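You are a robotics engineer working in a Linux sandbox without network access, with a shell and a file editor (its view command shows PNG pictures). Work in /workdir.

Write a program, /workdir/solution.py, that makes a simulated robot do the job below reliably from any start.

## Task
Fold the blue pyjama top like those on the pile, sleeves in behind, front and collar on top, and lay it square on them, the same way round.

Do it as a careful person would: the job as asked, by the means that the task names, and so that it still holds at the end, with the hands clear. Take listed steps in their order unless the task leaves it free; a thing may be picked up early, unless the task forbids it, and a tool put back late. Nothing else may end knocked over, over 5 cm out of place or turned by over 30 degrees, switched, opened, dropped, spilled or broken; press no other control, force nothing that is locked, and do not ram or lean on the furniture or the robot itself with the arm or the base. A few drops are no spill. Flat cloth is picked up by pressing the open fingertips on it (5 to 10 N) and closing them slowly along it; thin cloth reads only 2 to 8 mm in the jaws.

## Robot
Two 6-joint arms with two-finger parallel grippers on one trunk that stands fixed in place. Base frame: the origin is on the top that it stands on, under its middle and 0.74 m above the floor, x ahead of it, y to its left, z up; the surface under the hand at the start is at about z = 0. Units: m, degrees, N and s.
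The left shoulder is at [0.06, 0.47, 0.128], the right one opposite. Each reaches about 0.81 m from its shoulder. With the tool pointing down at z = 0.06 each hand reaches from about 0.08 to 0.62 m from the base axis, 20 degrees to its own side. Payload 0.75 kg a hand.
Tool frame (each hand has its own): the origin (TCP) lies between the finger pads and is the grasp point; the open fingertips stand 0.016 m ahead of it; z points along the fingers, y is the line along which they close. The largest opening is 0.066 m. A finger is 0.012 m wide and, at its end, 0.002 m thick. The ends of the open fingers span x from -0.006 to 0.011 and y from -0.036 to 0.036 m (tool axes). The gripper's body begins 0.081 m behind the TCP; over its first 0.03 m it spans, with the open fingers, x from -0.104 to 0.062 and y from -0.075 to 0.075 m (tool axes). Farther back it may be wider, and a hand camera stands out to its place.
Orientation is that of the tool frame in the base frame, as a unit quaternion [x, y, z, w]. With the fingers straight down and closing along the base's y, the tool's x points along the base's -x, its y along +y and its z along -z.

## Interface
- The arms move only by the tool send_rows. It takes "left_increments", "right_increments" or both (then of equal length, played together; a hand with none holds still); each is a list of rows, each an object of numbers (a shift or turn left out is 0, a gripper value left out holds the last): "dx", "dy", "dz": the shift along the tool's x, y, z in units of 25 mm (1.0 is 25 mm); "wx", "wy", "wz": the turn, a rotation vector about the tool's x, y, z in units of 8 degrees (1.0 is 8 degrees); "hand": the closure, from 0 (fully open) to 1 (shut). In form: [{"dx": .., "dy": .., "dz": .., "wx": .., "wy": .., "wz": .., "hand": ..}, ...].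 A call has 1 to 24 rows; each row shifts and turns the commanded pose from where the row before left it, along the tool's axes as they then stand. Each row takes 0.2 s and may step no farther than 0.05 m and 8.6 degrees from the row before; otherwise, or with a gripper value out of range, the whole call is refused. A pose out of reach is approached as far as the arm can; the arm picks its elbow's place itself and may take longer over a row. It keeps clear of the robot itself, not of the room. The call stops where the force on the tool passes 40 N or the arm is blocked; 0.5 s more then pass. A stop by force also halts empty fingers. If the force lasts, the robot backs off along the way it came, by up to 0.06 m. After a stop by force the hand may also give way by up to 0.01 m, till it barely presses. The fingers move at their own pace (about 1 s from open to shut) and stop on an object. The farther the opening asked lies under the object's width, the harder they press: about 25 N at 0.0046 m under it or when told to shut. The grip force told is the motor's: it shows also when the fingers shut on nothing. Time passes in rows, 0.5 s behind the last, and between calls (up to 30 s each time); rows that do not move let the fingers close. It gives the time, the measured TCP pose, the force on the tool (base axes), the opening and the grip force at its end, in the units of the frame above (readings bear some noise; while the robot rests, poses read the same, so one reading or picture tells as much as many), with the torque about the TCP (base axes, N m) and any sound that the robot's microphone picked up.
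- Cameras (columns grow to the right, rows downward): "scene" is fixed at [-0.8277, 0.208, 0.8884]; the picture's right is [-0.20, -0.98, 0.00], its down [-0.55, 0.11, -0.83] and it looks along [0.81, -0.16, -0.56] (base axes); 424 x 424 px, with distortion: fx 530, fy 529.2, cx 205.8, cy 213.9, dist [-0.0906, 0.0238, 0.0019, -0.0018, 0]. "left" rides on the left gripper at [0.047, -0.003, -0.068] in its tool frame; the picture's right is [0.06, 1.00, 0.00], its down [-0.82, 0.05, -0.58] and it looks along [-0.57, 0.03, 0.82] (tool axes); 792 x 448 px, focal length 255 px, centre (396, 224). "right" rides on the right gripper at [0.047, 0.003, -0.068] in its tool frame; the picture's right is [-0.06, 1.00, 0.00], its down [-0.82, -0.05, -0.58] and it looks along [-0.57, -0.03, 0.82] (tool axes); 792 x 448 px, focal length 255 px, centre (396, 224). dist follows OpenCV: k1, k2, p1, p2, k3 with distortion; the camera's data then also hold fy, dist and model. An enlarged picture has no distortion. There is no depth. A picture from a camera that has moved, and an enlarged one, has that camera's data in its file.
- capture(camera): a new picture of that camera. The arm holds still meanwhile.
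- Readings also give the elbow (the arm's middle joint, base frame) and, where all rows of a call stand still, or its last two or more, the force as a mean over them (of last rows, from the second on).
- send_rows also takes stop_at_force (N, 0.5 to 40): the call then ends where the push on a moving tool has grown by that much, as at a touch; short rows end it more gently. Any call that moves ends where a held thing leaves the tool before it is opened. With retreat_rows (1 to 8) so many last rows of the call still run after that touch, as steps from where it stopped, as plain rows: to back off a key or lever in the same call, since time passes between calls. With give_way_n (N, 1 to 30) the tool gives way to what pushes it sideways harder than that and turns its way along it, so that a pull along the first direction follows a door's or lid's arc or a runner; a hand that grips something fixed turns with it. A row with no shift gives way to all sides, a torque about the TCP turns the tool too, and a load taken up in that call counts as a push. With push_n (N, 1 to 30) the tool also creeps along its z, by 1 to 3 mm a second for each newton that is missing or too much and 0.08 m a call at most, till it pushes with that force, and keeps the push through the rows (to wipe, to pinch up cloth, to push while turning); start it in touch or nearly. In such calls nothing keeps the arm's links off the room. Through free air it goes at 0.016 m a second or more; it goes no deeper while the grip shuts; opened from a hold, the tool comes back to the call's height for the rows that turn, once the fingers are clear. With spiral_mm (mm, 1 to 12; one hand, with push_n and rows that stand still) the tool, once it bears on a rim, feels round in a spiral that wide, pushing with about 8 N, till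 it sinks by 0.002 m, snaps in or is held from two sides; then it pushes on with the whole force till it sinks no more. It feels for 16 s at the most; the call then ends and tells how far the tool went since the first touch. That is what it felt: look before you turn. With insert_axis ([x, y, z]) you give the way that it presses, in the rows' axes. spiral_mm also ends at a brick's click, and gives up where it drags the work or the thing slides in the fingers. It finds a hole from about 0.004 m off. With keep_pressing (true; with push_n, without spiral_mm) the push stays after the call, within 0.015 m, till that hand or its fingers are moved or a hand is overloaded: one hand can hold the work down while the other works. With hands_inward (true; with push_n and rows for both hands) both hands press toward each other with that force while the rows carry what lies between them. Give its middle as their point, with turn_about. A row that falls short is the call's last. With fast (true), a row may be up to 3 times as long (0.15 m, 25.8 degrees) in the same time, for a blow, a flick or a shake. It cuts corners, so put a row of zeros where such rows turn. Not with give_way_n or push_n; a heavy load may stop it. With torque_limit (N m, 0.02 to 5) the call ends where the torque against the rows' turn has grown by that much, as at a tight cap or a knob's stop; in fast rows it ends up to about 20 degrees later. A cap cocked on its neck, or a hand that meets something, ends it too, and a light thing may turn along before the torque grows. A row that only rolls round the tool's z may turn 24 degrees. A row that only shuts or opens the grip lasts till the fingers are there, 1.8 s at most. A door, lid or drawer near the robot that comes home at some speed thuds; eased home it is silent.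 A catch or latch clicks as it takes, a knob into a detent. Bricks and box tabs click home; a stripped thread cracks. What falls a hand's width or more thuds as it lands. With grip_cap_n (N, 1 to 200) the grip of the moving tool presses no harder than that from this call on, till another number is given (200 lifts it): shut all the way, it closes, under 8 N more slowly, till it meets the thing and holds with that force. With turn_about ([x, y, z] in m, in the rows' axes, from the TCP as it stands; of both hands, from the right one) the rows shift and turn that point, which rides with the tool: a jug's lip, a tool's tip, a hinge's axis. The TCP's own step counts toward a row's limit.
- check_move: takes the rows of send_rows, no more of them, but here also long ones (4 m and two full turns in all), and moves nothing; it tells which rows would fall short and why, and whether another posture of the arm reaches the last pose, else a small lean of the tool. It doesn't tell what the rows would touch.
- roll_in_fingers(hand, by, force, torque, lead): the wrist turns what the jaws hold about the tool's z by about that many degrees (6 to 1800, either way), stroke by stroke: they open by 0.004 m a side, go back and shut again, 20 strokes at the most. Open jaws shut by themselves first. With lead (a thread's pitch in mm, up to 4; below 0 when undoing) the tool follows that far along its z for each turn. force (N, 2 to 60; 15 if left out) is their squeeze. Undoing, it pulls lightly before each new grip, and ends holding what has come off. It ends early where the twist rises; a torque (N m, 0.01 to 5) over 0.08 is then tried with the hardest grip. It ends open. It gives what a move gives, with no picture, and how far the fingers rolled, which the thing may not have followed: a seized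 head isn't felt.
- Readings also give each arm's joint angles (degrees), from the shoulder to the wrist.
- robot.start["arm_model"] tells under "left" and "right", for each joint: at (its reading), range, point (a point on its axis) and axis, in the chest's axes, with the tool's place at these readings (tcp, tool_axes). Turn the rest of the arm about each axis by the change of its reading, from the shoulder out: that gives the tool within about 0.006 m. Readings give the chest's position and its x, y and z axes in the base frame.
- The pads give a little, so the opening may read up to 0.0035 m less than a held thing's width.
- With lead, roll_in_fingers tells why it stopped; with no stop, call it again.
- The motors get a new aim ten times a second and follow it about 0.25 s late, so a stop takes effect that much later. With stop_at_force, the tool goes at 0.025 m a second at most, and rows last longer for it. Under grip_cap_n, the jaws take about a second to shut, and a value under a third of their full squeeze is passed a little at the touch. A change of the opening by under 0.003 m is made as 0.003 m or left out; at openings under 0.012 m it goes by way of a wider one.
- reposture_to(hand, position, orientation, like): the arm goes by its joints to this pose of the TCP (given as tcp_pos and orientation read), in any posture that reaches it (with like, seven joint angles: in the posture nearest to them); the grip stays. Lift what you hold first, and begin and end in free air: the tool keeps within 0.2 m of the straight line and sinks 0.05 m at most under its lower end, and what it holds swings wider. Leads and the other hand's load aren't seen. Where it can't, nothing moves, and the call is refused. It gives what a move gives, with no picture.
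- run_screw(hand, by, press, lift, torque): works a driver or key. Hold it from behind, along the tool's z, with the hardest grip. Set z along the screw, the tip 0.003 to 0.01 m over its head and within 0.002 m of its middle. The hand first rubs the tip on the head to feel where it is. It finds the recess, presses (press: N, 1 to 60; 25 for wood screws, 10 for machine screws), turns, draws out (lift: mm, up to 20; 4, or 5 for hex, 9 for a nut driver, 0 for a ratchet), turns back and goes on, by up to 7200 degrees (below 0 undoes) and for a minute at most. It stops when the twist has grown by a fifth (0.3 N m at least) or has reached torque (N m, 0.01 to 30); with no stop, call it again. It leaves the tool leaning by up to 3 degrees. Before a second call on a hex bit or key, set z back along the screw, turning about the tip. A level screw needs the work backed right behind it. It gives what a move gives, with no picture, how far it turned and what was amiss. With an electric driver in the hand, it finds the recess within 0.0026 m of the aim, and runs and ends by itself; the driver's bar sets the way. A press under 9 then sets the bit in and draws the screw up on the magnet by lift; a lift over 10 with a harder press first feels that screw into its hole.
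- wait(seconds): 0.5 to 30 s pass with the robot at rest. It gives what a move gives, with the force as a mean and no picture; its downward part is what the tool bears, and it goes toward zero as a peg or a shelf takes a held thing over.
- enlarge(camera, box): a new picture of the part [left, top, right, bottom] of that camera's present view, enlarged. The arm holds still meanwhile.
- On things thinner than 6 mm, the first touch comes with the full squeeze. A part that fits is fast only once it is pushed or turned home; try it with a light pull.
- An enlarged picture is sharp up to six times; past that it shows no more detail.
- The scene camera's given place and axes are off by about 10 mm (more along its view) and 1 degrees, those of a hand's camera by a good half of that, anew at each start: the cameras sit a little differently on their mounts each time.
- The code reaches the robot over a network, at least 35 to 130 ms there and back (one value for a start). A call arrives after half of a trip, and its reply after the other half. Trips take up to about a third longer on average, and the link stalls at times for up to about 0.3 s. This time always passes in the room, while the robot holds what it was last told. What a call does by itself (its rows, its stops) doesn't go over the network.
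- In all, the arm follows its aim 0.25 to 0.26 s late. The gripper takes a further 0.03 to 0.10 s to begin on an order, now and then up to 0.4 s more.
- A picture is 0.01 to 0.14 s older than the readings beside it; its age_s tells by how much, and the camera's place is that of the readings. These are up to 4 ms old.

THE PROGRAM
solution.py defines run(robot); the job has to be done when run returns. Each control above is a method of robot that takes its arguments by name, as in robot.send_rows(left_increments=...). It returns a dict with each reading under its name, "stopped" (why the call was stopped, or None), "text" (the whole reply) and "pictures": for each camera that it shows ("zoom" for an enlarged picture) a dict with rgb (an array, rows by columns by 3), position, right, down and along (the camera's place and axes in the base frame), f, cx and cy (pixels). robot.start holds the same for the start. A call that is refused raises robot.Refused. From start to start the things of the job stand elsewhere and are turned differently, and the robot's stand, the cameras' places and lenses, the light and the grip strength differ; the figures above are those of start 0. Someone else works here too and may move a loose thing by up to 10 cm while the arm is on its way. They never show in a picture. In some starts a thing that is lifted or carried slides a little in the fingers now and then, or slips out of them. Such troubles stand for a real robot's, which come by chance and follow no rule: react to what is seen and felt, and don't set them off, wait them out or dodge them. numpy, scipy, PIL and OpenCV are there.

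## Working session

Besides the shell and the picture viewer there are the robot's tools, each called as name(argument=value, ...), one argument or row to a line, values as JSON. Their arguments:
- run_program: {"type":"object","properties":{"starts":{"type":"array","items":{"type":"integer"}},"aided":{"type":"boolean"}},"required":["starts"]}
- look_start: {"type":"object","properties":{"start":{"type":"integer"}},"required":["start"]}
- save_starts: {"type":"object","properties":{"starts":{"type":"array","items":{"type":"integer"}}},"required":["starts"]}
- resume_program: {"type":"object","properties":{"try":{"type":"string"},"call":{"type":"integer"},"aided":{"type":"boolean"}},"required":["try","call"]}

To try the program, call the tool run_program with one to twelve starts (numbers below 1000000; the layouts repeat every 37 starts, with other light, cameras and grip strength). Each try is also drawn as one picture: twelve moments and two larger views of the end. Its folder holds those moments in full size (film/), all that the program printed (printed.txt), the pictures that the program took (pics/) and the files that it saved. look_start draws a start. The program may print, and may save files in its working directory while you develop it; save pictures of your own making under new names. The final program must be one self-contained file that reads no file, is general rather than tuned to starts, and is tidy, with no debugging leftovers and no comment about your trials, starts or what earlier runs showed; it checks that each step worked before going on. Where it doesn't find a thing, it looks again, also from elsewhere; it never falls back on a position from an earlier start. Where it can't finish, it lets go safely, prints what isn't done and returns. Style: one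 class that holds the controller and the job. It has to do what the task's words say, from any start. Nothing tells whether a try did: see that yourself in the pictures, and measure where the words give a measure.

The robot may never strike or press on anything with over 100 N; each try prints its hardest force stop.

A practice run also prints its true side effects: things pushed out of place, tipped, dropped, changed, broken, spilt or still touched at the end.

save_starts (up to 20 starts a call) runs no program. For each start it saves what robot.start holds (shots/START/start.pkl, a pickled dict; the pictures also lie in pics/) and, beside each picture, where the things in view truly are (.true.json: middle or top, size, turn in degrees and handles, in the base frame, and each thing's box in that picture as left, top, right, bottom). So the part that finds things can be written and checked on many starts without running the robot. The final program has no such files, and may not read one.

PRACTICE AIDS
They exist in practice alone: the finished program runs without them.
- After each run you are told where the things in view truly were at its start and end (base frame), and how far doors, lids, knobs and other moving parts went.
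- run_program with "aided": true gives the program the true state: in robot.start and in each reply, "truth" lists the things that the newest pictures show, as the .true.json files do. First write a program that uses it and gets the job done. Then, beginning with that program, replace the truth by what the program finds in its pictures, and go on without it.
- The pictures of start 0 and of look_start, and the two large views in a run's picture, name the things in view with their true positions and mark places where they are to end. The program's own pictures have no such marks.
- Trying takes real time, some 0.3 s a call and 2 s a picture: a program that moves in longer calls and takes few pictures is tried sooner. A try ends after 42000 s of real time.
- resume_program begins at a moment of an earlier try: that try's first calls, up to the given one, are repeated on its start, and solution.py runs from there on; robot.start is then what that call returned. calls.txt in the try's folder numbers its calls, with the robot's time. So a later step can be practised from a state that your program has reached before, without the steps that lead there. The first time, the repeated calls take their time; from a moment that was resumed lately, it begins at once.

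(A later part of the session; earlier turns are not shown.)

```bash
cd /workdir && sed -n 255,440p src/a_head.py
```

```text
    angle = angle_of((a * b).sum(), (a[:, 0] * b[:, 1] - a[:, 1] * b[:, 0]).sum())
    return angle, seen.mean(0) - rot(2, angle)[:2, :2] @ model.mean(0)


def largest_blob(mask):
    labels, count = ndimage.label(mask, np.ones((3, 3)))
    return labels == 1 + np.argmax(np.bincount(labels.ravel())[1:]) if count else mask


def disc(radius):
    return cv2.getStructuringElement(cv2.MORPH_ELLIPSE, (2 * radius + 1, 2 * radius + 1))


def opened(mask, radius):
    return cv2.morphologyEx(mask.astype(np.uint8), cv2.MORPH_OPEN, disc(radius)) > 0


def closed(mask, radius):
    return cv2.morphologyEx(mask.astype(np.uint8), cv2.MORPH_CLOSE, disc(radius)) > 0


def grown(mask, radius):
    return cv2.dilate(mask.astype(np.uint8), disc(radius)) > 0


def colours(view):
    """The picture's channels, smoothed and scaled so that the table is white."""
    rgb = cv2.GaussianBlur(view["rgb"].astype(np.float32), (0, 0), 0.9) / view["white"]
    return rgb[..., 0], rgb[..., 1], rgb[..., 2]


def solid(mask):
    """A mask of cloth on the map with its specks dropped and its print filled in."""
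    return ndimage.binary_fill_holes(closed(opened(mask, 1), 9))


def pink_mask(channels):
    """The pink cloth, told by its want of green, which is the same in warm and in cold light."""
    r, g, b = (np.log(channel + 0.02) for channel in channels)
    want = (r + b) / 2 - g
    return opened((want > 0.085) & (want < 0.38) & (r > b - 0.03) & (channels[0] > 0.12), 1)


def blue_mask(rgb):
    """The blue cloth in a picture whose colours are scaled so that the table is white."""
    r, g, b = np.moveaxis(cv2.GaussianBlur(rgb, (0, 0), 0.7), -1, 0)
    return (b - r > 0.055 + 0.14 * b) & (g - r > 0.33 * (b - r)) & (b > g)


def green_mask(rgb):
    r, g, b = np.moveaxis(cv2.GaussianBlur(rgb, (0, 0), 0.7), -1, 0)
    return opened((g > 1.15 * r + 0.01) & (g > 1.08 * b + 0.01), 1)


def print_blobs(view, cloth):
    """Middles and areas of the light patches that the cloth's mask encloses."""
    red = colours(view)[0] + colours(view)[1]
    labels, count = ndimage.label(ndimage.binary_fill_holes(cloth) & ~cloth)
    blobs = []
    for index in range(1, count + 1):
        hole = labels == index
        if hole.sum() < 6:
            continue
        near = grown(hole, 2)
        ground, light = np.median(red[grown(hole, 4) & ~near]), np.percentile(red[hole], 90)
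        if light > 1.15 * ground and np.percentile(red[near], 3) > 0.6 * ground:
            weight = np.clip(((red - ground) / (light - ground) - 0.2) / 0.6, 0, 1) * near
            blobs.append((*ndimage.center_of_mass(weight)[::-1], weight.sum()))
    return np.array(sorted(blobs, key=lambda blob: -blob[2])[:8]).reshape(-1, 3)


def match_stars(view, cloth, z):
    """Which stars of the print show at which pixels, or None."""
    blobs = print_blobs(view, cloth)
    if len(blobs) < 4:
        return None
    seen, model, best = on_plane(view, blobs[:, :2], z)[:, :2], STARS[:, :2], None
    for big, other, star in itertools.product(range(2), range(len(seen)), range(1, 5)):
        if other == big:
            continue
        got = complex(*(seen[other] - seen[big])) / complex(*(model[star] - model[0]))
        if not 0.7 < abs(got) < 1.4:
            continue
        laid = (model - model[0]) @ np.array([[got.real, got.imag], [-got.imag, got.real]]) + seen[big]
        gaps = np.linalg.norm(laid[:, None] - seen[None], axis=2)
        cost = np.minimum(gaps.min(1), 0.018).sum() + 0.02 * big
        stars = np.flatnonzero(gaps.min(1) < 0.018)
        if len(stars) >= 4 and (best is None or cost < best[0]):
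            best = (cost, stars, blobs[gaps.argmin(1)[stars], :2])
    return best and best[1:]


def finger_tips(brightest):
    """Pixels of the open fingers' upper corners, from each pixel's greatest brightness so far."""
    labels, _ = ndimage.label(opened(brightest[:300] < 0.55, 1))
    tips = []
    for side, column in ((1, 190), (-1, 600)):
        rows, cols = np.nonzero(labels == np.bincount(labels[200:260, column], minlength=2)[1:].argmax() + 1)
        if not len(rows):
            return None
        corner = np.argmax(side * cols - 1.5 * rows)
        tips.append([cols[corner], rows[corner]])
    tips = np.array(tips, float)
    return tips if (np.abs(tips - [[303, 175], [489, 175]]) < 45).all() else None


def to_cell(xy):
    """Column and row in the map of the table."""
    return (np.asarray(xy)[..., :2] - MAP_CORNER) / CELL


def on_map(image, xy):
    """The values of a map at spots of the table."""
    column, row = np.moveaxis(np.rint(to_cell(xy)).astype(int), -1, 0)
    return image[row.clip(0, MAP_SHAPE[0] - 1), column.clip(0, MAP_SHAPE[1] - 1)]


def far_edge(mosaic):
    """The x at which the table ends, or as far as the hands may go."""
    logs = np.log(cv2.GaussianBlur(mosaic, (0, 0), 1.0) + 0.02)
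    logs[ndimage.minimum_filter(mosaic.min(2), 5) < 0.25] = np.nan
    features = np.dstack([logs[..., 0] - logs[..., 2], 0.4 * logs[..., 1]])[np.abs(MAP[:, 0, 1]) < 0.4]
    step = np.linalg.norm(features[:, 6:] - features[:, :-6], axis=2)
    share = ndimage.maximum_filter1d(step > 0.045, 9, axis=1).sum(0) / np.isfinite(step).sum(0).clip(150)
    edges = MAP[0, 3:-3, 0][(share > 0.7) & (MAP[0, 3:-3, 0] > 0.3)]
    return min(edges[0] + 0.008, WORK_DEPTH) if len(edges) else WORK_DEPTH


def fit_square(inside, shown, expected):
    """The pose (x, y, yaw) of a square of the pile's size that best covers a mask of the map."""
    evidence = np.where(shown, np.where(inside, 1, -1), 0).astype(np.float32)
    near = np.linalg.norm(MAP - expected[:2], axis=2) < 0.16
    offsets = np.stack(np.meshgrid(*[np.arange(-80, 81)] * 2), -1) * CELL
    offers = []
    for yaw in expected[2] + np.arange(-44, 45, 2):
        beyond = np.abs(offsets @ rot(2, yaw)[:2, :2]).max(-1) - HALF_SEEN
        score = near * cv2.filter2D(evidence, -1, np.clip(0.5 - beyond / 0.03, 0, 1).astype(np.float32))
        offers.append((score.max() * (CELL / HALF_SEEN / 2) ** 2, *MAP[np.unravel_index(score.argmax(), MAP_SHAPE)], yaw))
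    return np.array(max(offers)[1:]) if max(offers)[0] > 0.45 else None


def farthest_spots(mask):
    """Two spots just inside the ends of a mask's longest chord, the left one first."""
    cells = MAP[mask]
    rim = cv2.convexHull(cells.astype(np.float32))[:, 0]
    spans = np.linalg.norm(rim[:, None] - rim, axis=2)
    ends = rim[list(np.unravel_index(spans.argmax(), spans.shape))]
    return [cells[np.linalg.norm(cells - end, axis=1) < 0.026].mean(0) for end in ends[np.argsort(-ends[:, 1])]]


def extent(cells, axis, where):
    """From where to where along an axis cells lie, on the line at which the other coordinate has a value."""
    on_line = cells[np.abs(cells[:, 1 - axis] - where) < 0.003, axis]
    return (on_line.min(), on_line.max()) if len(on_line) else (0.0, 0.0)


def big_star(cloth, mosaic):
    """Where the big star shows on the blue top, or None."""
    star = largest_blob(opened(cloth & ~blue_mask(mosaic) & (mosaic[..., 0] > 0.45), 1))
    return MAP[star].mean(0) if star.sum() * CELL ** 2 > 0.0004 else None


def measure_top(cloth, mosaic, toward):
    """The measures of the top if it lies flat and doubled over, its print up and its collar about toward; else None.

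    Its origin is the middle of the fold; from there its axes run to the hem and across.
    """
    star, across = big_star(cloth, mosaic), np.linspace(-0.11, 0.11, 23)
    if star is None:
        return None
    axes = rot(2, heading(toward))[:2, :2]
    edges = np.array([extent((MAP[cloth] - star) @ axes, 0, v) for v in across])
    slopes, offsets = np.transpose([theilslopes(edge, across)[:2] for edge in edges.T])
    waves = np.percentile(np.abs(edges - offsets - across[:, None] * slopes), 80, axis=0)
    axes = axes @ rot(2, -np.degrees(np.arctan(slopes[0])))[:2, :2]
    top = dict(origin=star + offsets[0] * axes[:, 0], axes=axes, length=offsets[1] - offsets[0], star=-offsets[0])
    flat = waves.max() < 0.012 and abs(slopes[1] - slopes[0]) < 0.2
    return top if flat and 0.18 < top["length"] < 0.27 and 0.04 < top["star"] < 0.11 else None


def side_profile(cells, side):
    """One side of the top on the pile: where along it it reaches out farthest, how far, and where its edge lies."""
    cells = cells @ rot(2, 90 * side)[:2, :2]
    places = np.linspace(-0.1, 0.1, 51)
    reach = np.array([extent(cells, 0, place)[1] for place in places])
    return np.median(places[reach > reach.max() - 0.003]), reach.max(), np.percentile(reach[np.abs(places) < 0.075], 30)
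```

```bash
cd /workdir && sed -n 1,262p src/b_ctrl.py
```

```text
class Folder:
    """The arms' controller and the folding job."""

    def __init__(self, robot):
        self.robot = robot
        self.state = robot.start
        self.errors = {hand: np.zeros(12) for hand in SIDES}
        self.command = {hand: self.read_pose(hand) for hand in SIDES}
        self.lead = {hand: np.zeros(6) for hand in SIDES}  # how far the joints' commands run ahead of their aims
        self.seat = {}
        for hand in SIDES:
            p, axes = self.command[hand]
            picture = robot.start["pictures"][hand]
            self.seat[hand] = (axes.T @ (picture["position"] - p), axes.T @ self.camera_axes(picture))
        self.white = {hand: None for hand in SIDES}
        self.brightest = {hand: np.zeros((448, 792), np.float32) for hand in SIDES}
        self.pile = None  # x, y and yaw of the pile as last seen
        self.pile_home = None  # where the pile belongs
        self.sights = []  # for each place at which the pile has stood, the sights of its print
        self.side = 1  # the sign of y on the pile's side of the table
        self.edge = WORK_DEPTH  # x of the table's far edge
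        self.cloth = np.zeros(MAP_SHAPE, bool)  # the cells that the blue top covered at the last look
        self.mosaic = None  # the table from above at that look
        self.push_table = None  # see push_styles

    # ------------------------------------------------------------------- poses

    def read_pose(self, hand):
        return (np.array(self.state[hand + "_tcp_pos"], float),
                Rotation.from_quat(self.state[hand + "_orientation"]).as_matrix())

    def true_joints(self, hand, pose):
        q = inverse(hand, *pose)
        if np.isnan(q).any():
            q = np.array(self.state[hand + "_joint angles"])[[0, 1, 3, 4, 5, 6]]
        return q + self.errors[hand][:6]

    def pose(self, hand):
        """Where the hand truly is."""
        return forward(hand, self.true_joints(hand, self.read_pose(hand)))

    def aim(self, hand):
        """Where the hand is meant to be, in true terms."""
        return forward(hand, self.true_joints(hand, self.command[hand]) - self.lead[hand])

    def gap(self, hand):
        return self.state[hand + "_finger_gap"]

    @staticmethod
    def cheapest(hand, p, axes, cost):
        """Of many poses, the one of least cost that the arm reaches."""
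        p, axes = np.broadcast_to(p, axes.shape[:-1]).reshape(-1, 3), axes.reshape(-1, 3, 3)
        cost = np.where(reaches(hand, p, axes), np.ravel(cost), np.inf)
        if not np.isfinite(cost).any():
            raise RuntimeError(f"the {hand} hand cannot reach {p[0].round(2)}")
        return p[cost.argmin()], axes[cost.argmin()]

    def nearest(self, hand, p, axes):
        """The pose, leant over as little as the arm demands."""
        tilt, swing = np.meshgrid(np.arange(0, 112, 2.0), np.arange(-180, 180, 30.0))
        toward = rot(2, heading(p - SHOULDER[hand]) + swing)
        turned = toward @ rot(1, -tilt) @ np.swapaxes(toward, -1, -2) @ axes
        return self.cheapest(hand, p, turned, tilt * (1 + 0.3 * np.abs(np.sin(np.radians(swing)))))

    def facing(self, hand, p, lean=0.0):
        """A pose in the arm's own plane that leans outward by about lean."""
        return self.nearest(hand, np.asarray(p, float), tool(heading(p - SHOULDER[hand]), lean))

    def home(self, hand):
        return self.facing(hand, [0.30, 0.36 * SIGN[hand], 0.32])

    def aside(self, hand):
        return self.facing(hand, [0.33, 0.52 * SIGN[hand], 0.36], 20)

    def lifted(self, hands, height):
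        return {hand: self.nearest(hand, self.aim(hand)[0] + height * UP, self.aim(hand)[1]) for hand in hands}

    @staticmethod
    def fingertip_offers(hand, place, along, lean, play, roll=0):
        """Poses and costs for fingertips at a place that lean along a heading and close across it, give or take play."""
        yaw, tilt, flip = (a.ravel() for a in np.meshgrid(np.arange(-play, play + 1, 10.0), np.arange(-40, 56, 5.0), [0, 180]))
        p, axes = touching(place[:2], tool(along + yaw, tilt, roll + flip), place[2])
        cost = np.abs(tilt - lean) + 0.5 * np.abs(yaw) + 0.15 * np.abs(inverse(hand, p, axes)[..., 5])
        return p, axes, np.where(reaches(hand, p + 0.07 * UP, axes), 20 * cost, np.inf)

    @staticmethod
    def pair(offers):
        """Of each hand's offers (positions, axes, costs), the cheapest two that are in reach and clear of each other."""
        poses, costs = {}, {}
        for hand, (p, axes, cost) in offers.items():
            lowest = (arm_balls(hand, p, axes)[0][..., 2] - BALL_RADII).min(-1)
            cost = cost + 8 * (45 - inverse(hand, p, axes)[:, 2]).clip(0) ** 2
            order = np.argsort(cost)
            order = order[(reaches(hand, p, axes) & (lowest > np.minimum(p[:, 2] - 0.03, 0.12)))[order]]
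            order = np.r_[order[:30], order[30:430:8]]
            poses[hand], costs[hand] = (p[order], axes[order]), cost[order]
        room = separation([part[:, None] for part in poses["left"]], poses["right"])
        total = np.where(room > 0.022, costs["left"][:, None] + costs["right"], np.inf)
        if not np.isfinite(total).any():
            raise RuntimeError("the hands cannot reach there together")
        chosen = np.unravel_index(total.argmin(), total.shape)
        return {hand: (poses[hand][0][index], poses[hand][1][index]) for hand, index in zip(SIDES, chosen)}

    def carrying(self, holds, before):
        """Poses that hold cloth at points, like those before. Each hand is to lean along a heading by a given angle.

        Leaning otherwise twists the cloth in its plane, so a hand short of reach rather cants to the side.
        """
        lean, cant, yaw = (a.ravel() for a in np.meshgrid(np.arange(-40, 106, 5.0), np.arange(-100, 101, 5.0), [-14, 0, 14]))
        offers = {}
        for hand, (point, along, wanted, weight) in holds.items():
            axes = rot(2, along + yaw) @ rot(0, cant) @ tool(0, lean)
            turn = np.degrees(Rotation.from_matrix(before[hand][1].T @ axes).magnitude())
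            cost = weight * (lean - wanted) ** 2 + 0.5 * cant ** 2 + 4 * yaw ** 2 + 0.4 * turn ** 2
            offers[hand] = (point - 0.008 * axes[..., 2], axes, cost)
        return self.pair(offers)

    # ------------------------------------------------------------------ motion

    def play(self, paths, grip=None, **options):
        """Send each hand through its true poses, one a row. Tells whether it got there."""
        rows = {hand: np.array([inverse(hand, *pose) for pose in path]) for hand, path in paths.items()}
        if any(np.isnan(q).any() for q in rows.values()):
            raise RuntimeError("a hand's way leaves its reach")
        count = len(next(iter(rows.values())))
        closure = [None] * count if grip is None else np.broadcast_to(grip, count)
        for first in range(0, count, 24):
            increments = {hand + "_increments": [self.row(hand, q, shut) for q, shut in
                                                 zip(rows[hand][first:first + 24], closure[first:])] for hand in rows}
            self.state = self.robot.send_rows(**increments, **options)
            if not self.follow(paths):
                return False
        return True

    def row(self, hand, q, closure):
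        """The row that takes an arm to true joint angles, leading each joint by as much as it trails."""
        change = (2 * (q - inverse(hand, *self.aim(hand)))).clip(-FRICTION / 2, FRICTION / 2)
        self.lead[hand] = (self.lead[hand] + change).clip(-FRICTION, FRICTION)
        pose = forward(hand, q - self.errors[hand][:6] + self.lead[hand])
        p, axes = self.command[hand]
        shift = axes.T @ (pose[0] - p) / 0.025
        turn = Rotation.from_matrix(axes.T @ pose[1]).as_rotvec(degrees=True) / 8
        self.command[hand] = pose
        row = dict(zip(("dx", "dy", "dz", "wx", "wy", "wz"), map(float, (*shift, *turn))))
        return row if closure is None else dict(row, hand=float(closure))

    def follow(self, hands):
        """Take over the measured pose as the command where the robot has done so."""
        astray = any(np.linalg.norm(self.read_pose(hand)[0] - self.command[hand][0]) > 0.045 for hand in hands)
        if self.state["stopped"] or astray or "measured one" in self.state["text"]:
            for hand in hands:
                self.command[hand], self.lead[hand] = self.read_pose(hand), np.zeros(6)
            return False
        return True

    @staticmethod
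    def swinging(hand, start, end):
        """A curve (from 0..1 to poses) on which the joints turn evenly."""
        qa, qb = inverse(hand, *start), inverse(hand, *end)
        return lambda t: forward(hand, qa + t[:, None] * (qb - qa))

    def straight(self, hand, start, end):
        """A curve on which the TCP keeps to a line."""
        spin = Rotation.from_matrix(start[1].T @ end[1]).as_rotvec()

        def curve(t):
            axes = start[1] @ Rotation.from_rotvec(t[:, None] * spin).as_matrix()
            if np.linalg.norm(spin) > np.radians(75):
                axes = self.swinging(hand, start, end)(t)[1]
            return start[0] + t[:, None] * (end[0] - start[0]), axes
        return curve

    def route(self, goals, shape, step=0.04, turn=7.2):
        """Rows through successive goals ({hand: pose}), none longer than step and turn."""
        now = {hand: self.aim(hand) for hand in SIDES if any(hand in goal for goal in goals)}
        paths = {hand: [] for hand in now}
        fine = np.linspace(0, 1, 25)
        for goal in goals:
            curves = {hand: shape(hand, now[hand], goal.get(hand, now[hand])) for hand in now}
            effort = np.full(len(fine) - 1, 1e-9)
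            for p, axes in (curve(fine) for curve in curves.values()):
                angle = np.degrees(Rotation.from_matrix(np.swapaxes(axes[:-1], 1, 2) @ axes[1:]).magnitude())
                effort = np.max([effort, np.linalg.norm(np.diff(p, axis=0), axis=1) / step, angle / turn], axis=0)
            total = np.r_[0, np.cumsum(effort)]
            times = np.interp(np.linspace(0, total[-1], int(np.ceil(total[-1])) + 1)[1:], total, fine)
            for hand in now:
                paths[hand] += zip(*curves[hand](times))
                now[hand] = paths[hand][-1]
        return paths

    def move(self, *goals, step=0.04, grip=None):
        return self.play(self.route(goals, self.straight, step), grip)

    def stacked(self, paths):
        """Each hand's positions and axes along its way, from where it is now."""
        return {hand: [np.array(part) for part in zip(self.aim(hand), *paths.get(hand, []))] for hand in SIDES}

    def is_free(self, paths):
        """Whether ways keep off the robot, off each other and above the things on the table."""
        poses = self.stacked(paths)
        rooms = [separation(poses["left"], poses["right"]) - 0.03]
        for hand in paths:
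            centres = arm_balls(hand, *poses[hand])[0]
            rooms += [clearance(hand, *poses[hand]) - 0.012, (centres[..., 2] - BALL_RADII).min(-1) - 0.125,
                      WORK_DEPTH - (centres[..., 0] + BALL_RADII).max(-1)]
        return all(room.min() > min(0, room[0], room[-1]) - 0.008 for room in rooms) and rooms[0][-1] > -0.02

    def travel(self, goal, grip=None):
        """Go through free air: at once, one hand after the other, or by way of home; fast if the arms keep apart."""
        for _ in range(3):
            singles = [{hand: pose} for hand, pose in goal.items()]
            homes = {hand: self.home(hand) for hand in SIDES}
            plans = list(itertools.product(([goal], singles, singles[::-1], [homes, goal]), (self.swinging, self.straight)))
            plan = next((plan for plan in plans if self.is_free(self.route(*plan))), plans[-2])
            fast = bool(separation(*self.stacked(self.route(*plan)).values()).min() > 0.06)
            paths = self.route(*plan, 0.08, 17.0) if fast else self.route(*plan)
            if self.play({hand: path + path[-1:] for hand, path in paths.items()}, grip, fast=fast):
                return
        raise RuntimeError("the arms are blocked")

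    def hold_still(self, hands, closure, **options):
        return self.play({hand: [self.aim(hand)] * len(closure) for hand in hands}, closure, **options)

    def press(self, hands, closure, force):
        """Push the fingertips down while the jaws take the given closures."""
        before = {hand: self.command[hand] for hand in hands}
        if self.hold_still(hands, closure, push_n=force):
            for hand, (p, axes) in before.items():
                self.command[hand] = (p + axes[:, 2] * ((self.read_pose(hand)[0] - p) @ axes[:, 2] + 0.008), axes)

    def feel_along(self, hand, way, axes):
        """Lead the fingertips through points one by one, making up for the distance by which the hand trails."""
        lead = np.zeros(3)
        for point in way:
            goal = touching(point[:2], axes, point[2])[0]
            self.move({hand: self.nearest(hand, goal + lead, axes)}, step=0.02)
            lead = (lead + 0.7 * (goal - self.pose(hand)[0])).clip(-0.014, 0.014)

    def holding(self):
        return all(self.gap(hand) > HELD for hand in SIDES)

    def carry(self, goals, step):
        """Move what both hands hold through poses; after a stop, on to the last one. Tells whether they still hold it."""
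        if not self.move(*goals, step=step) and self.holding():
            self.move(goals[-1], step=step)
        return self.holding()

    def pinch(self, poses, openings, nudges, force=6.0, least=HELD):
        """Press on the poses and gather cloth. Tells whether both hands hold enough.

        A hand that does not tries again from the next opening, with its spot moved by its nudge.
        """
        hands = list(poses)
        self.travel({hand: self.nearest(hand, p + 0.1 * UP, axes) for hand, (p, axes) in poses.items()},
                    closure_for(openings[0]))
        for attempt, opening in enumerate(openings):
            start = closure_for(opening)
            if attempt:
                self.hold_still(hands, [start])
            spots = {hand: poses[hand][0] + at(attempt * nudges[hand], 0.0) for hand in hands}
```

```bash
cd /workdir && cat src/c2_spread.py src/c3_fold.py src/z_run.py src/e26.py src/e23.py
```

```text
    def stand(self):
        """Where the pile stands while the top is folded: in both hands' reach, its collar toward the middle."""
        return np.array([min(0.265 - 0.008 * self.side, self.edge - 0.12), 0.205 * self.side, 90.0 + 90.0 * self.side])

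    def stage_pile(self):
        """Slide the pile to its stand, unless it is there or the top is in the way. Tells whether it moved."""
        room, heaped = self.pile_room()(self.stand()), self.cloth.sum() * CELL ** 2 < 0.05
        if pose_miss(self.pile, self.stand()) < 0.03 or room < (0.03 if heaped else -0.025):
            return False
        self.slide_pile(self.stand() + [0, self.side * np.clip(0.012 - room, 0, 0.012), 0])
        if len(self.sights) < 2:
            self.calibrate()
        return True

    # ------------------------------------------------------- spreading the top

    def find_top(self):
        """Look for the blue top all over the table, then at it from right above."""
        for y in (-0.1, 0.1, -0.25):
            if self.cloth.sum() * CELL ** 2 < 0.008:
                self.survey(np.array([0.3, y * self.side]))
        if self.cloth.sum() * CELL ** 2 < 0.008:
            raise RuntimeError("the blue top is not in sight")
        self.survey(MAP[self.cloth].mean(0).clip([0.2, -0.2], [0.3, 0.2]))

    def take_cuffs(self):
        """Pinch the cloth at its two farthest ends, keeping off the edges of the pile and of the table."""
        from_pile = np.abs((MAP - self.pile[:2]) @ rot(2, self.pile[2])[:2, :2]).max(-1) - HALF
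        free = self.cloth & (np.abs(from_pile + 0.002) > 0.017) & (MAP[..., 0] < self.edge - 0.015)
        if free.sum() * CELL ** 2 < 0.004:
            raise RuntimeError("the blue top cannot be picked up where it lies")
        spots = dict(zip(SIDES, farthest_spots(free)))
        inward = {hand: unit(spots[OTHER[hand]] - spots[hand]) for hand in SIDES}
        poses = self.pair({hand: self.fingertip_offers(hand, at(spot, PILE_TOP * (on_map(from_pile, spot) < 0)),
                                                       heading(inward[hand]), 20, 40) for hand, spot in spots.items()})
        return self.pinch(poses, (0.066, 0.066), {hand: 0.018 * inward[hand] for hand in SIDES}, 3.5)

    def clothesline(self, x, y, z, half, lean=15):
        return {hand: self.facing(hand, [x, y + SIGN[hand] * half, z], lean) for hand in SIDES}

    def stretch(self, y):
        """Lift the cloth and draw it out between the hands, unless it pulls at them. Tells if both still hold it."""
        self.move(self.lifted(SIDES, 0.06), self.clothesline(0.3, y, 0.25, 0.15, 30), step=0.042)
        for half in (0.21, 0.25, 0.285, 0.315, HALF_SPAN):
            if not self.holding():
                return False
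            self.move(self.clothesline(0.32, y, min(0.42, half + 0.12), half, 40), step=0.042)
            if sum(SIGN[hand] * (self.aim(hand)[0] - self.pose(hand)[0])[1] for hand in SIDES) > 0.024:
                return False
        return self.holding()

    def spread(self, toward):
        """Hang the top by its cuffs and lay it down doubled over, its collar toward +x or -x."""
        y, hem = -0.115 * self.side, min(0.16, self.edge - 0.27) if toward < 0 else min(0.48, self.edge - 0.02)
        way = [self.clothesline(max(hem - toward * on, 0.125), y, z, HALF_SPAN) for on, z in SPREAD_WAY]
        way.append(self.clothesline(hem - toward * 0.22, y - 0.06 * self.side, 0.09, 0.26))
        if self.take_cuffs() and self.stretch(y) and self.carry(way[:1], 0.04):
            self.carry(way[1:], 0.035)
        self.let_go()

    def see_top(self, toward):
        self.survey(np.array([0.3, -0.115 * self.side]))
        return measure_top(self.cloth, self.mosaic, np.array([toward, 0.0]))

    def align(self, top):
        """Draw the yoke over the body by both sides of its collar, till that lies at the hem."""
        along, shift = top["axes"][:, 0], top["length"] - top["star"] - COLLAR
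        yaw, tilt, roll = (a.ravel() for a in np.meshgrid([-10, 0, 10], np.arange(-40, 41, 5.0), [0, 180]))
        offers, nudges = {}, {}
        for out in (top["axes"][:, 1], -top["axes"][:, 1]):
            hand = SIDES[int(out[1] < 0)]
            spot = top["origin"] + (top["star"] + NECK_PINCH[0]) * along + NECK_PINCH[1] * out
            p, axes = touching(spot, tool(heading(-out) + yaw, tilt, roll))
            offers[hand] = (p, axes, tilt ** 2 + yaw ** 2 + 0.05 * inverse(hand, p, axes)[:, 5] ** 2)
            nudges[hand] = 0.004 * out - 0.006 * along
        if self.pinch(self.pair(offers), NECK_OPENINGS, nudges, NECK_FORCE):
            poses = {hand: self.aim(hand) for hand in SIDES}
            self.move(*[{hand: self.nearest(hand, at(p[:2] + on * along + [0, 0.003 * SIGN[hand]], z), axes)
                         for hand, (p, axes) in poses.items()}
                        for on, z in ((0, 0.07), (shift - 0.01, 0.066), (shift + 0.008, 0.024))], step=0.025)
        self.release(0.03)

    def lay_out(self):
        """Spread the top and even it up, looking at it after every step and starting over if need be.

        Gives its measures.
        """
        toward = -self.side
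        for attempt in range(7):
            self.find_top()
            self.spread(toward)
            top = self.see_top(toward)
            for _ in range(3):
                if top and top["length"] - top["star"] - COLLAR > 0.018:
                    self.align(top)
                    top = self.see_top(toward)
            if self.stage_pile():
                top = self.see_top(toward)
            smooth = top and top["length"] + top["star"] > SMOOTH_LENGTH - 0.003 * attempt
            if smooth and pose_miss(self.pile, self.stand()) < 0.045:
                return top
            if big_star(self.cloth, self.mosaic) is None and self.cloth.sum() * CELL ** 2 > 0.07:
                toward = -toward
        raise RuntimeError("the blue top does not come to lie flat")

    def let_go(self):
        """Open the hands and lift them clear; what they hold up in the air is first lowered beside the pile."""
        if any(self.gap(hand) < 0.02 and self.aim(hand)[0][2] > 0.15 for hand in SIDES):
            half = max(abs(self.aim("left")[0][1] - self.aim("right")[0][1]) / 2, 0.1)
            self.move(self.clothesline(0.27, -0.12 * self.side, self.aim("left")[0][2].clip(0.3, 0.45), min(half, 0.2)),
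                      self.clothesline(0.27, -0.14 * self.side, 0.12, min(half, 0.2)))
        self.release(0.066)

    # --------------------------------------------------- folding onto the pile

    def spot_pile(self):
        """See exactly where the pile stands, by its print."""
        for hand in sorted(SIDES, key=lambda hand: -SIGN[hand] * self.side):
            self.settle_at(self.viewpoint(hand, 0.12))
            sight = self.sight_pile(hand)[1]
            if sight:
                seen = [on_plane(sight, pixel, STARS[star, 2])[:2] for pixel, star in zip(sight["pixels"], sight["stars"])]
                yaw, shift = fit_rigid(STARS[sight["stars"], :2], np.array(seen))
                self.pile = np.r_[shift, yaw]
                return
        self.locate_pile(hand)

    def fold_onto_pile(self, top):
        """Pinch the top along one side fold, hang it over the pile and lay it down in pleats. Tells if it held."""
        toward, sign = top["axes"][:, 0], np.sign(top["axes"][1, 1] * self.side)
        inner, outer = SIDES[self.side > 0], SIDES[self.side < 0]
        ends = {inner: min(top["star"] + SIDE_PINCH[0], top["length"] - 0.02), outer: FOLD_MARGIN}
        span, off_middle = ends[inner] - ends[outer], (ends[inner] + ends[outer] - top["length"]) / 2
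        start, facing = heading(toward), {inner: 180, outer: 0}
        lying, goal = top["origin"] + top["length"] / 2 * toward, start + wrap(self.pile[2] + 90 - start)
        yaw, lean = (a.ravel() for a in np.meshgrid(np.arange(-30, 31, 5.0), np.arange(-45, 46, 2.5)))
        last = grips = self.pair({hand: (*touching(top["origin"] + top["axes"] @ [ends[hand], sign * SIDE_PINCH[1]],
                                                   tool(start + facing[hand] + yaw, lean)),
                                         0.3 * (lean - SIDE_LEAN) ** 2 + 4 * yaw ** 2) for hand in SIDES})
        leans = {hand: np.degrees(np.arcsin(grips[hand][1][:2, 2] @ direction(start + facing[hand]))) for hand in SIDES}
        stages = [[(lying + moved * (self.pile[:2] - lying), start + turned * (goal - start), across, 0, z, 0, 0)
                   for moved, turned, across, z in RISE]]
        stages += [[(self.pile[:2] - DRIFT, goal, across, on, PILE_TOP + z, tilt, skew)
                    for across, on, z, tilt, skew in stage] for stage in [HANG] + PLEATS]
        for stage in stages:
            for index, (middle, angle, across, on, z, tilt, skew) in enumerate(stage):
                ahead, out = direction(angle), sign * direction(angle + 90)
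                centre = at(middle + (on + off_middle) * ahead + across * out, z)
                half = at(np.sqrt((span + TAUT * z) ** 2 - tilt ** 2 - skew ** 2) * ahead - skew * out, -tilt) / 2
                last = stage[index] = self.carrying({inner: (centre + half, angle + 180, leans[inner], 1.0),
                                                     outer: (centre - half, angle, leans[outer], 4.0)}, last)
        nudges = {hand: 0.004 * way * toward - 0.004 * sign * top["axes"][:, 1] for hand, way in ((inner, 0), (outer, 1))}
        if not (self.pinch(grips, LINE_OPENINGS, nudges, least=ALL_LAYERS) and self.lay(*stages)):
            self.let_go()
            return False
        self.hold_still(SIDES, [0.6, 0.6])
        swept = {hand: (self.aim(hand)[0] + at(SWEEP * out, 0.0), self.aim(hand)[1]) for hand in SIDES}
        self.move(*[{hand: self.nearest(hand, p - back * axes[:, 2], axes) for hand, (p, axes) in swept.items()}
                    for back in (0.0, 0.04)], step=0.02)
        self.move(self.lifted(SIDES, 0.08))
        return True

    def lay(self, rise, hang, *pleats):
        """Carry the pinched top through its poses, letting it hang still before it is lowered. Tells if it held."""
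        if not (self.carry(rise, 0.04) and self.carry(hang, 0.02)):
            return False
        self.state = self.robot.wait(seconds=1.0)
        return all(self.carry(pleat, 0.022) for pleat in pleats)

    def outline(self):
        """The cells that the blue top covers on the pile, in the pile's axes."""
        hand = SIDES[self.side < 0]
        self.settle_at({hand: self.overhead(hand, at(self.pile, 0.07), 0.42), OTHER[hand]: self.aside(OTHER[hand])})
        rgb, shown = self.from_above(self.look(hand), 0.062)
        cells = MAP[largest_blob(opened(solid(blue_mask(rgb) & shown), 3))]
        return (cells - self.pile[:2]) @ rot(2, self.pile[2])[:2, :2]

    def tuck(self, side, place, reach, edge, level):
        """Scoop up what peeks out at a place on one side of the folded top, and push it in just above the pile."""
        axes, rim, clear = rot(2, self.pile[2] + 90 * side)[:2, :2], HALF + 0.018, max(reach, HALF) + 0.025
        profile = [(clear, 0.13), (clear, 0.038), (rim, 0.038), (rim, level + 0.003)]
        profile += [(out, level) for out in np.linspace(rim, edge - TUCK_DEPTH, 5)[1:]]
        way = [at(self.pile[:2] + axes @ [out, place], z) for out, z in profile + [(clear, level + 0.003)]]
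        hand = SIDES[self.side < 0]
        p, leans, cost = self.fingertip_offers(hand, way[1], heading(-axes[:, 0]), TUCK_LEAN, 20, 90)
        if not np.isfinite(cost[reaches(hand, p, leans)]).any():
            return
        lean = self.cheapest(hand, p, leans, cost)[1]
        self.travel({hand: self.nearest(hand, *touching(way[0][:2], lean, way[0][2]))}, 1.0)
        self.feel_along(hand, way[1:], lean)
        self.move(self.lifted([hand], 0.08))

    def neaten(self):
        """Tuck in what peeks out of the folded top, unless that shoves it along. Tells whether it lies square."""
        strokes, first = [STROKES[:count] for count in (1, 2, 1, 3)], None
        while True:
            cells = self.outline()
            if not len(cells):
                return False
            places, reach, edges = np.transpose([side_profile(cells, side) for side in range(4)])
            first = edges if first is None else first
            peeks = reach - np.maximum(edges, HALF - 0.008)
            worth = np.array([len(left) > 0 for left in strokes]) & (peeks < 0.09) & (np.roll(edges - first, 2) < 0.01)
            excess = (peeks - PEEKS) * worth
            if excess.max() <= 0:
                return (peeks < np.maximum(PEEKS, 0.015)).all() and (np.abs(edges - HALF) < 0.025).all()
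            side = excess.argmax()
            beside, level = strokes[side].pop(0)
            self.tuck(side, places[side] + beside, reach[side], min(edges[side], HALF + 0.005), level)

    # ----------------------------------------------------------------- the job

    def fold(self):
        """Fold the top onto the pile. Tells whether it lies there neatly."""
        self.calibrate()
        self.side = 1 if self.pile[1] > 0 else -1
        self.survey(np.array([0.3, -0.08 * self.side]))
        self.edge = far_edge(self.mosaic)
        self.locate_pile(SIDES[self.side < 0])
        self.stage_pile()
        for _ in range(3):
            top = self.lay_out()
            self.spot_pile()
            if self.fold_onto_pile(top):
                self.cloth[:] = False
                return self.neaten()
        raise RuntimeError("the blue top keeps slipping from the fingers")

    def put_pile_back(self):
        """Slide the pile back to where it stood. Tells whether it is there."""
        return self.pile_home is None or self.slide_pile(self.pile_home)

    def withdraw(self):
        """Let go of whatever the hands still hold, and take them out of the way."""
        if min(self.gap(hand) for hand in SIDES) < 0.05:
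            self.let_go()
        self.travel({hand: self.aside(hand) for hand in SIDES})
        return True

    def work(self):
        """Do the job, and tell what is left undone."""
        for step, lack in ((self.fold, "The blue top does not lie neatly on the pile"),
                           (self.withdraw, "The hands are not clear"),
                           (self.put_pile_back, "The pile is not back in its place"),
                           (self.withdraw, "The hands are not clear")):
            try:
                if not step():
                    print(f"{lack}.")
            except (RuntimeError, self.robot.Refused) as trouble:
                print(f"{lack}: {trouble}.")


def run(robot):
    Folder(robot).work()
PLAN = {666 + l: dict(TAUT=t) for l, t in ((2, .03), (1, .055), (4, .03), (9, .055), (5, .03), (33, .055), (10, .03), (18, .055), (3, .03), (6, .055), (16, .03), (19, .055))}
def experiment(f):
    V = PLAN.get(f.number(), {}); globals().update(V); print(V); f.tag = "heap"
    try:
        print("NEAT", f.fold())
    except GiveUp:
        print(traceback.format_exc()); f.let_go()
    print("BACK", f.put_pile_back()); f.finish(False)
FROM = "028"; SHOTS = (1,)
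END = PLEATS[3]
def P(first, second, third=PLEATS[2]): return dict(PLEATS=[first, second, third, END], DRIFT=np.array([0.003, 0.0]))
V = dict(
    base=P(PLEATS[0], PLEATS[1]),
    on9=P([(0.017, 0.06, 0.5, 0, 0), (0.072, 0.085, 0.41, 0, 0)], [(0.01, 0.095, 0.32, 0.005, -0.005), (-0.05, 0.07, 0.27, 0.01, -0.01), (-0.142, 0.012, 0.207, 0.01, -0.016)]),
    tilt=P([(0.017, 0.06, 0.5, 0, 0), (0.072, 0.06, 0.41, -0.02, 0)], [(0.01, 0.05, 0.32, -0.035, -0.005), (-0.05, 0.035, 0.27, -0.02, -0.01), (-0.142, 0.012, 0.207, 0.01, -0.016)]),
    on9s=P([(0.017, 0.06, 0.5, 0, 0), (0.072, 0.085, 0.41, 0, 0)], [(0.01, 0.095, 0.32, 0.005, -0.005), (-0.03, 0.09, 0.275, 0.01, -0.01), (-0.08, 0.0, 0.245, 0.01, -0.012), (-0.142, 0.006, 0.207, 0.01, -0.016)]),
    tiltq=P([(0.017, 0.06, 0.5, 0, 0), (0.072, 0.06, 0.41, -0.02, 0)], [(0.015, 0.055, 0.325, -0.035, -0.005), (-0.015, 0.05, 0.297, -0.025, -0.007), (-0.045, 0.028, 0.27, 0.012, -0.01), (-0.142, 0.012, 0.207, 0.01, -0.016)]),
    onq=P([(0.017, 0.06, 0.5, 0, 0), (0.072, 0.085, 0.41, 0, 0)], [(0.02, 0.1, 0.33, 0, -0.005), (0.0, 0.095, 0.298, 0.005, -0.007), (-0.028, 0.02, 0.28, 0.01, -0.01), (-0.05, 0.015, 0.266, 0.01, -0.01), (-0.142, 0.01, 0.207, 0.01, -0.016)]),
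    quick0=P([(0.017, 0.06, 0.5, 0, 0), (0.072, 0.07, 0.41, -0.02, 0)], [(0.02, 0.07, 0.33, -0.035, -0.005), (0.0, 0.065, 0.3, -0.03, -0.007), (-0.025, 0.01, 0.282, 0.005, -0.01), (-0.05, 0.006, 0.266, 0.012, -0.01), (-0.142, 0.006, 0.207, 0.01, -0.016)]),
    onq2=P([(0.017, 0.06, 0.5, 0, 0), (0.072, 0.085, 0.41, 0, 0)], [(0.025, 0.095, 0.33, 0, -0.005), (0.01, 0.09, 0.298, 0.005, -0.007), (-0.015, 0.02, 0.278, 0.012, -0.01), (-0.035, 0.012, 0.255, 0.012, -0.01), (-0.142, 0.024, 0.207, 0.01, -0.02)],
           [(-0.108, 0.024, 0.195, 0.01, -0.016), (-0.03, 0.016, 0.168, 0.007, -0.007)]),
    onq3=P([(0.017, 0.06, 0.5, 0, 0), (0.072, 0.08, 0.41, 0, 0)], [(0.02, 0.08, 0.33, 0.005, -0.005), (0.0, 0.075, 0.3, 0.01, -0.007), (-0.028, 0.02, 0.28, 0.02, -0.01), (-0.05, 0.015, 0.262, 0.02, -0.01), (-0.142, 0.022, 0.207, 0.01, -0.025)],
           [(-0.108, 0.022, 0.195, 0.01, -0.02), (-0.03, 0.014, 0.168, 0.007, -0.008)]),
)
def experiment(f):
    globals().update(next_variant(V)); from_hang(f); f.outline()
```

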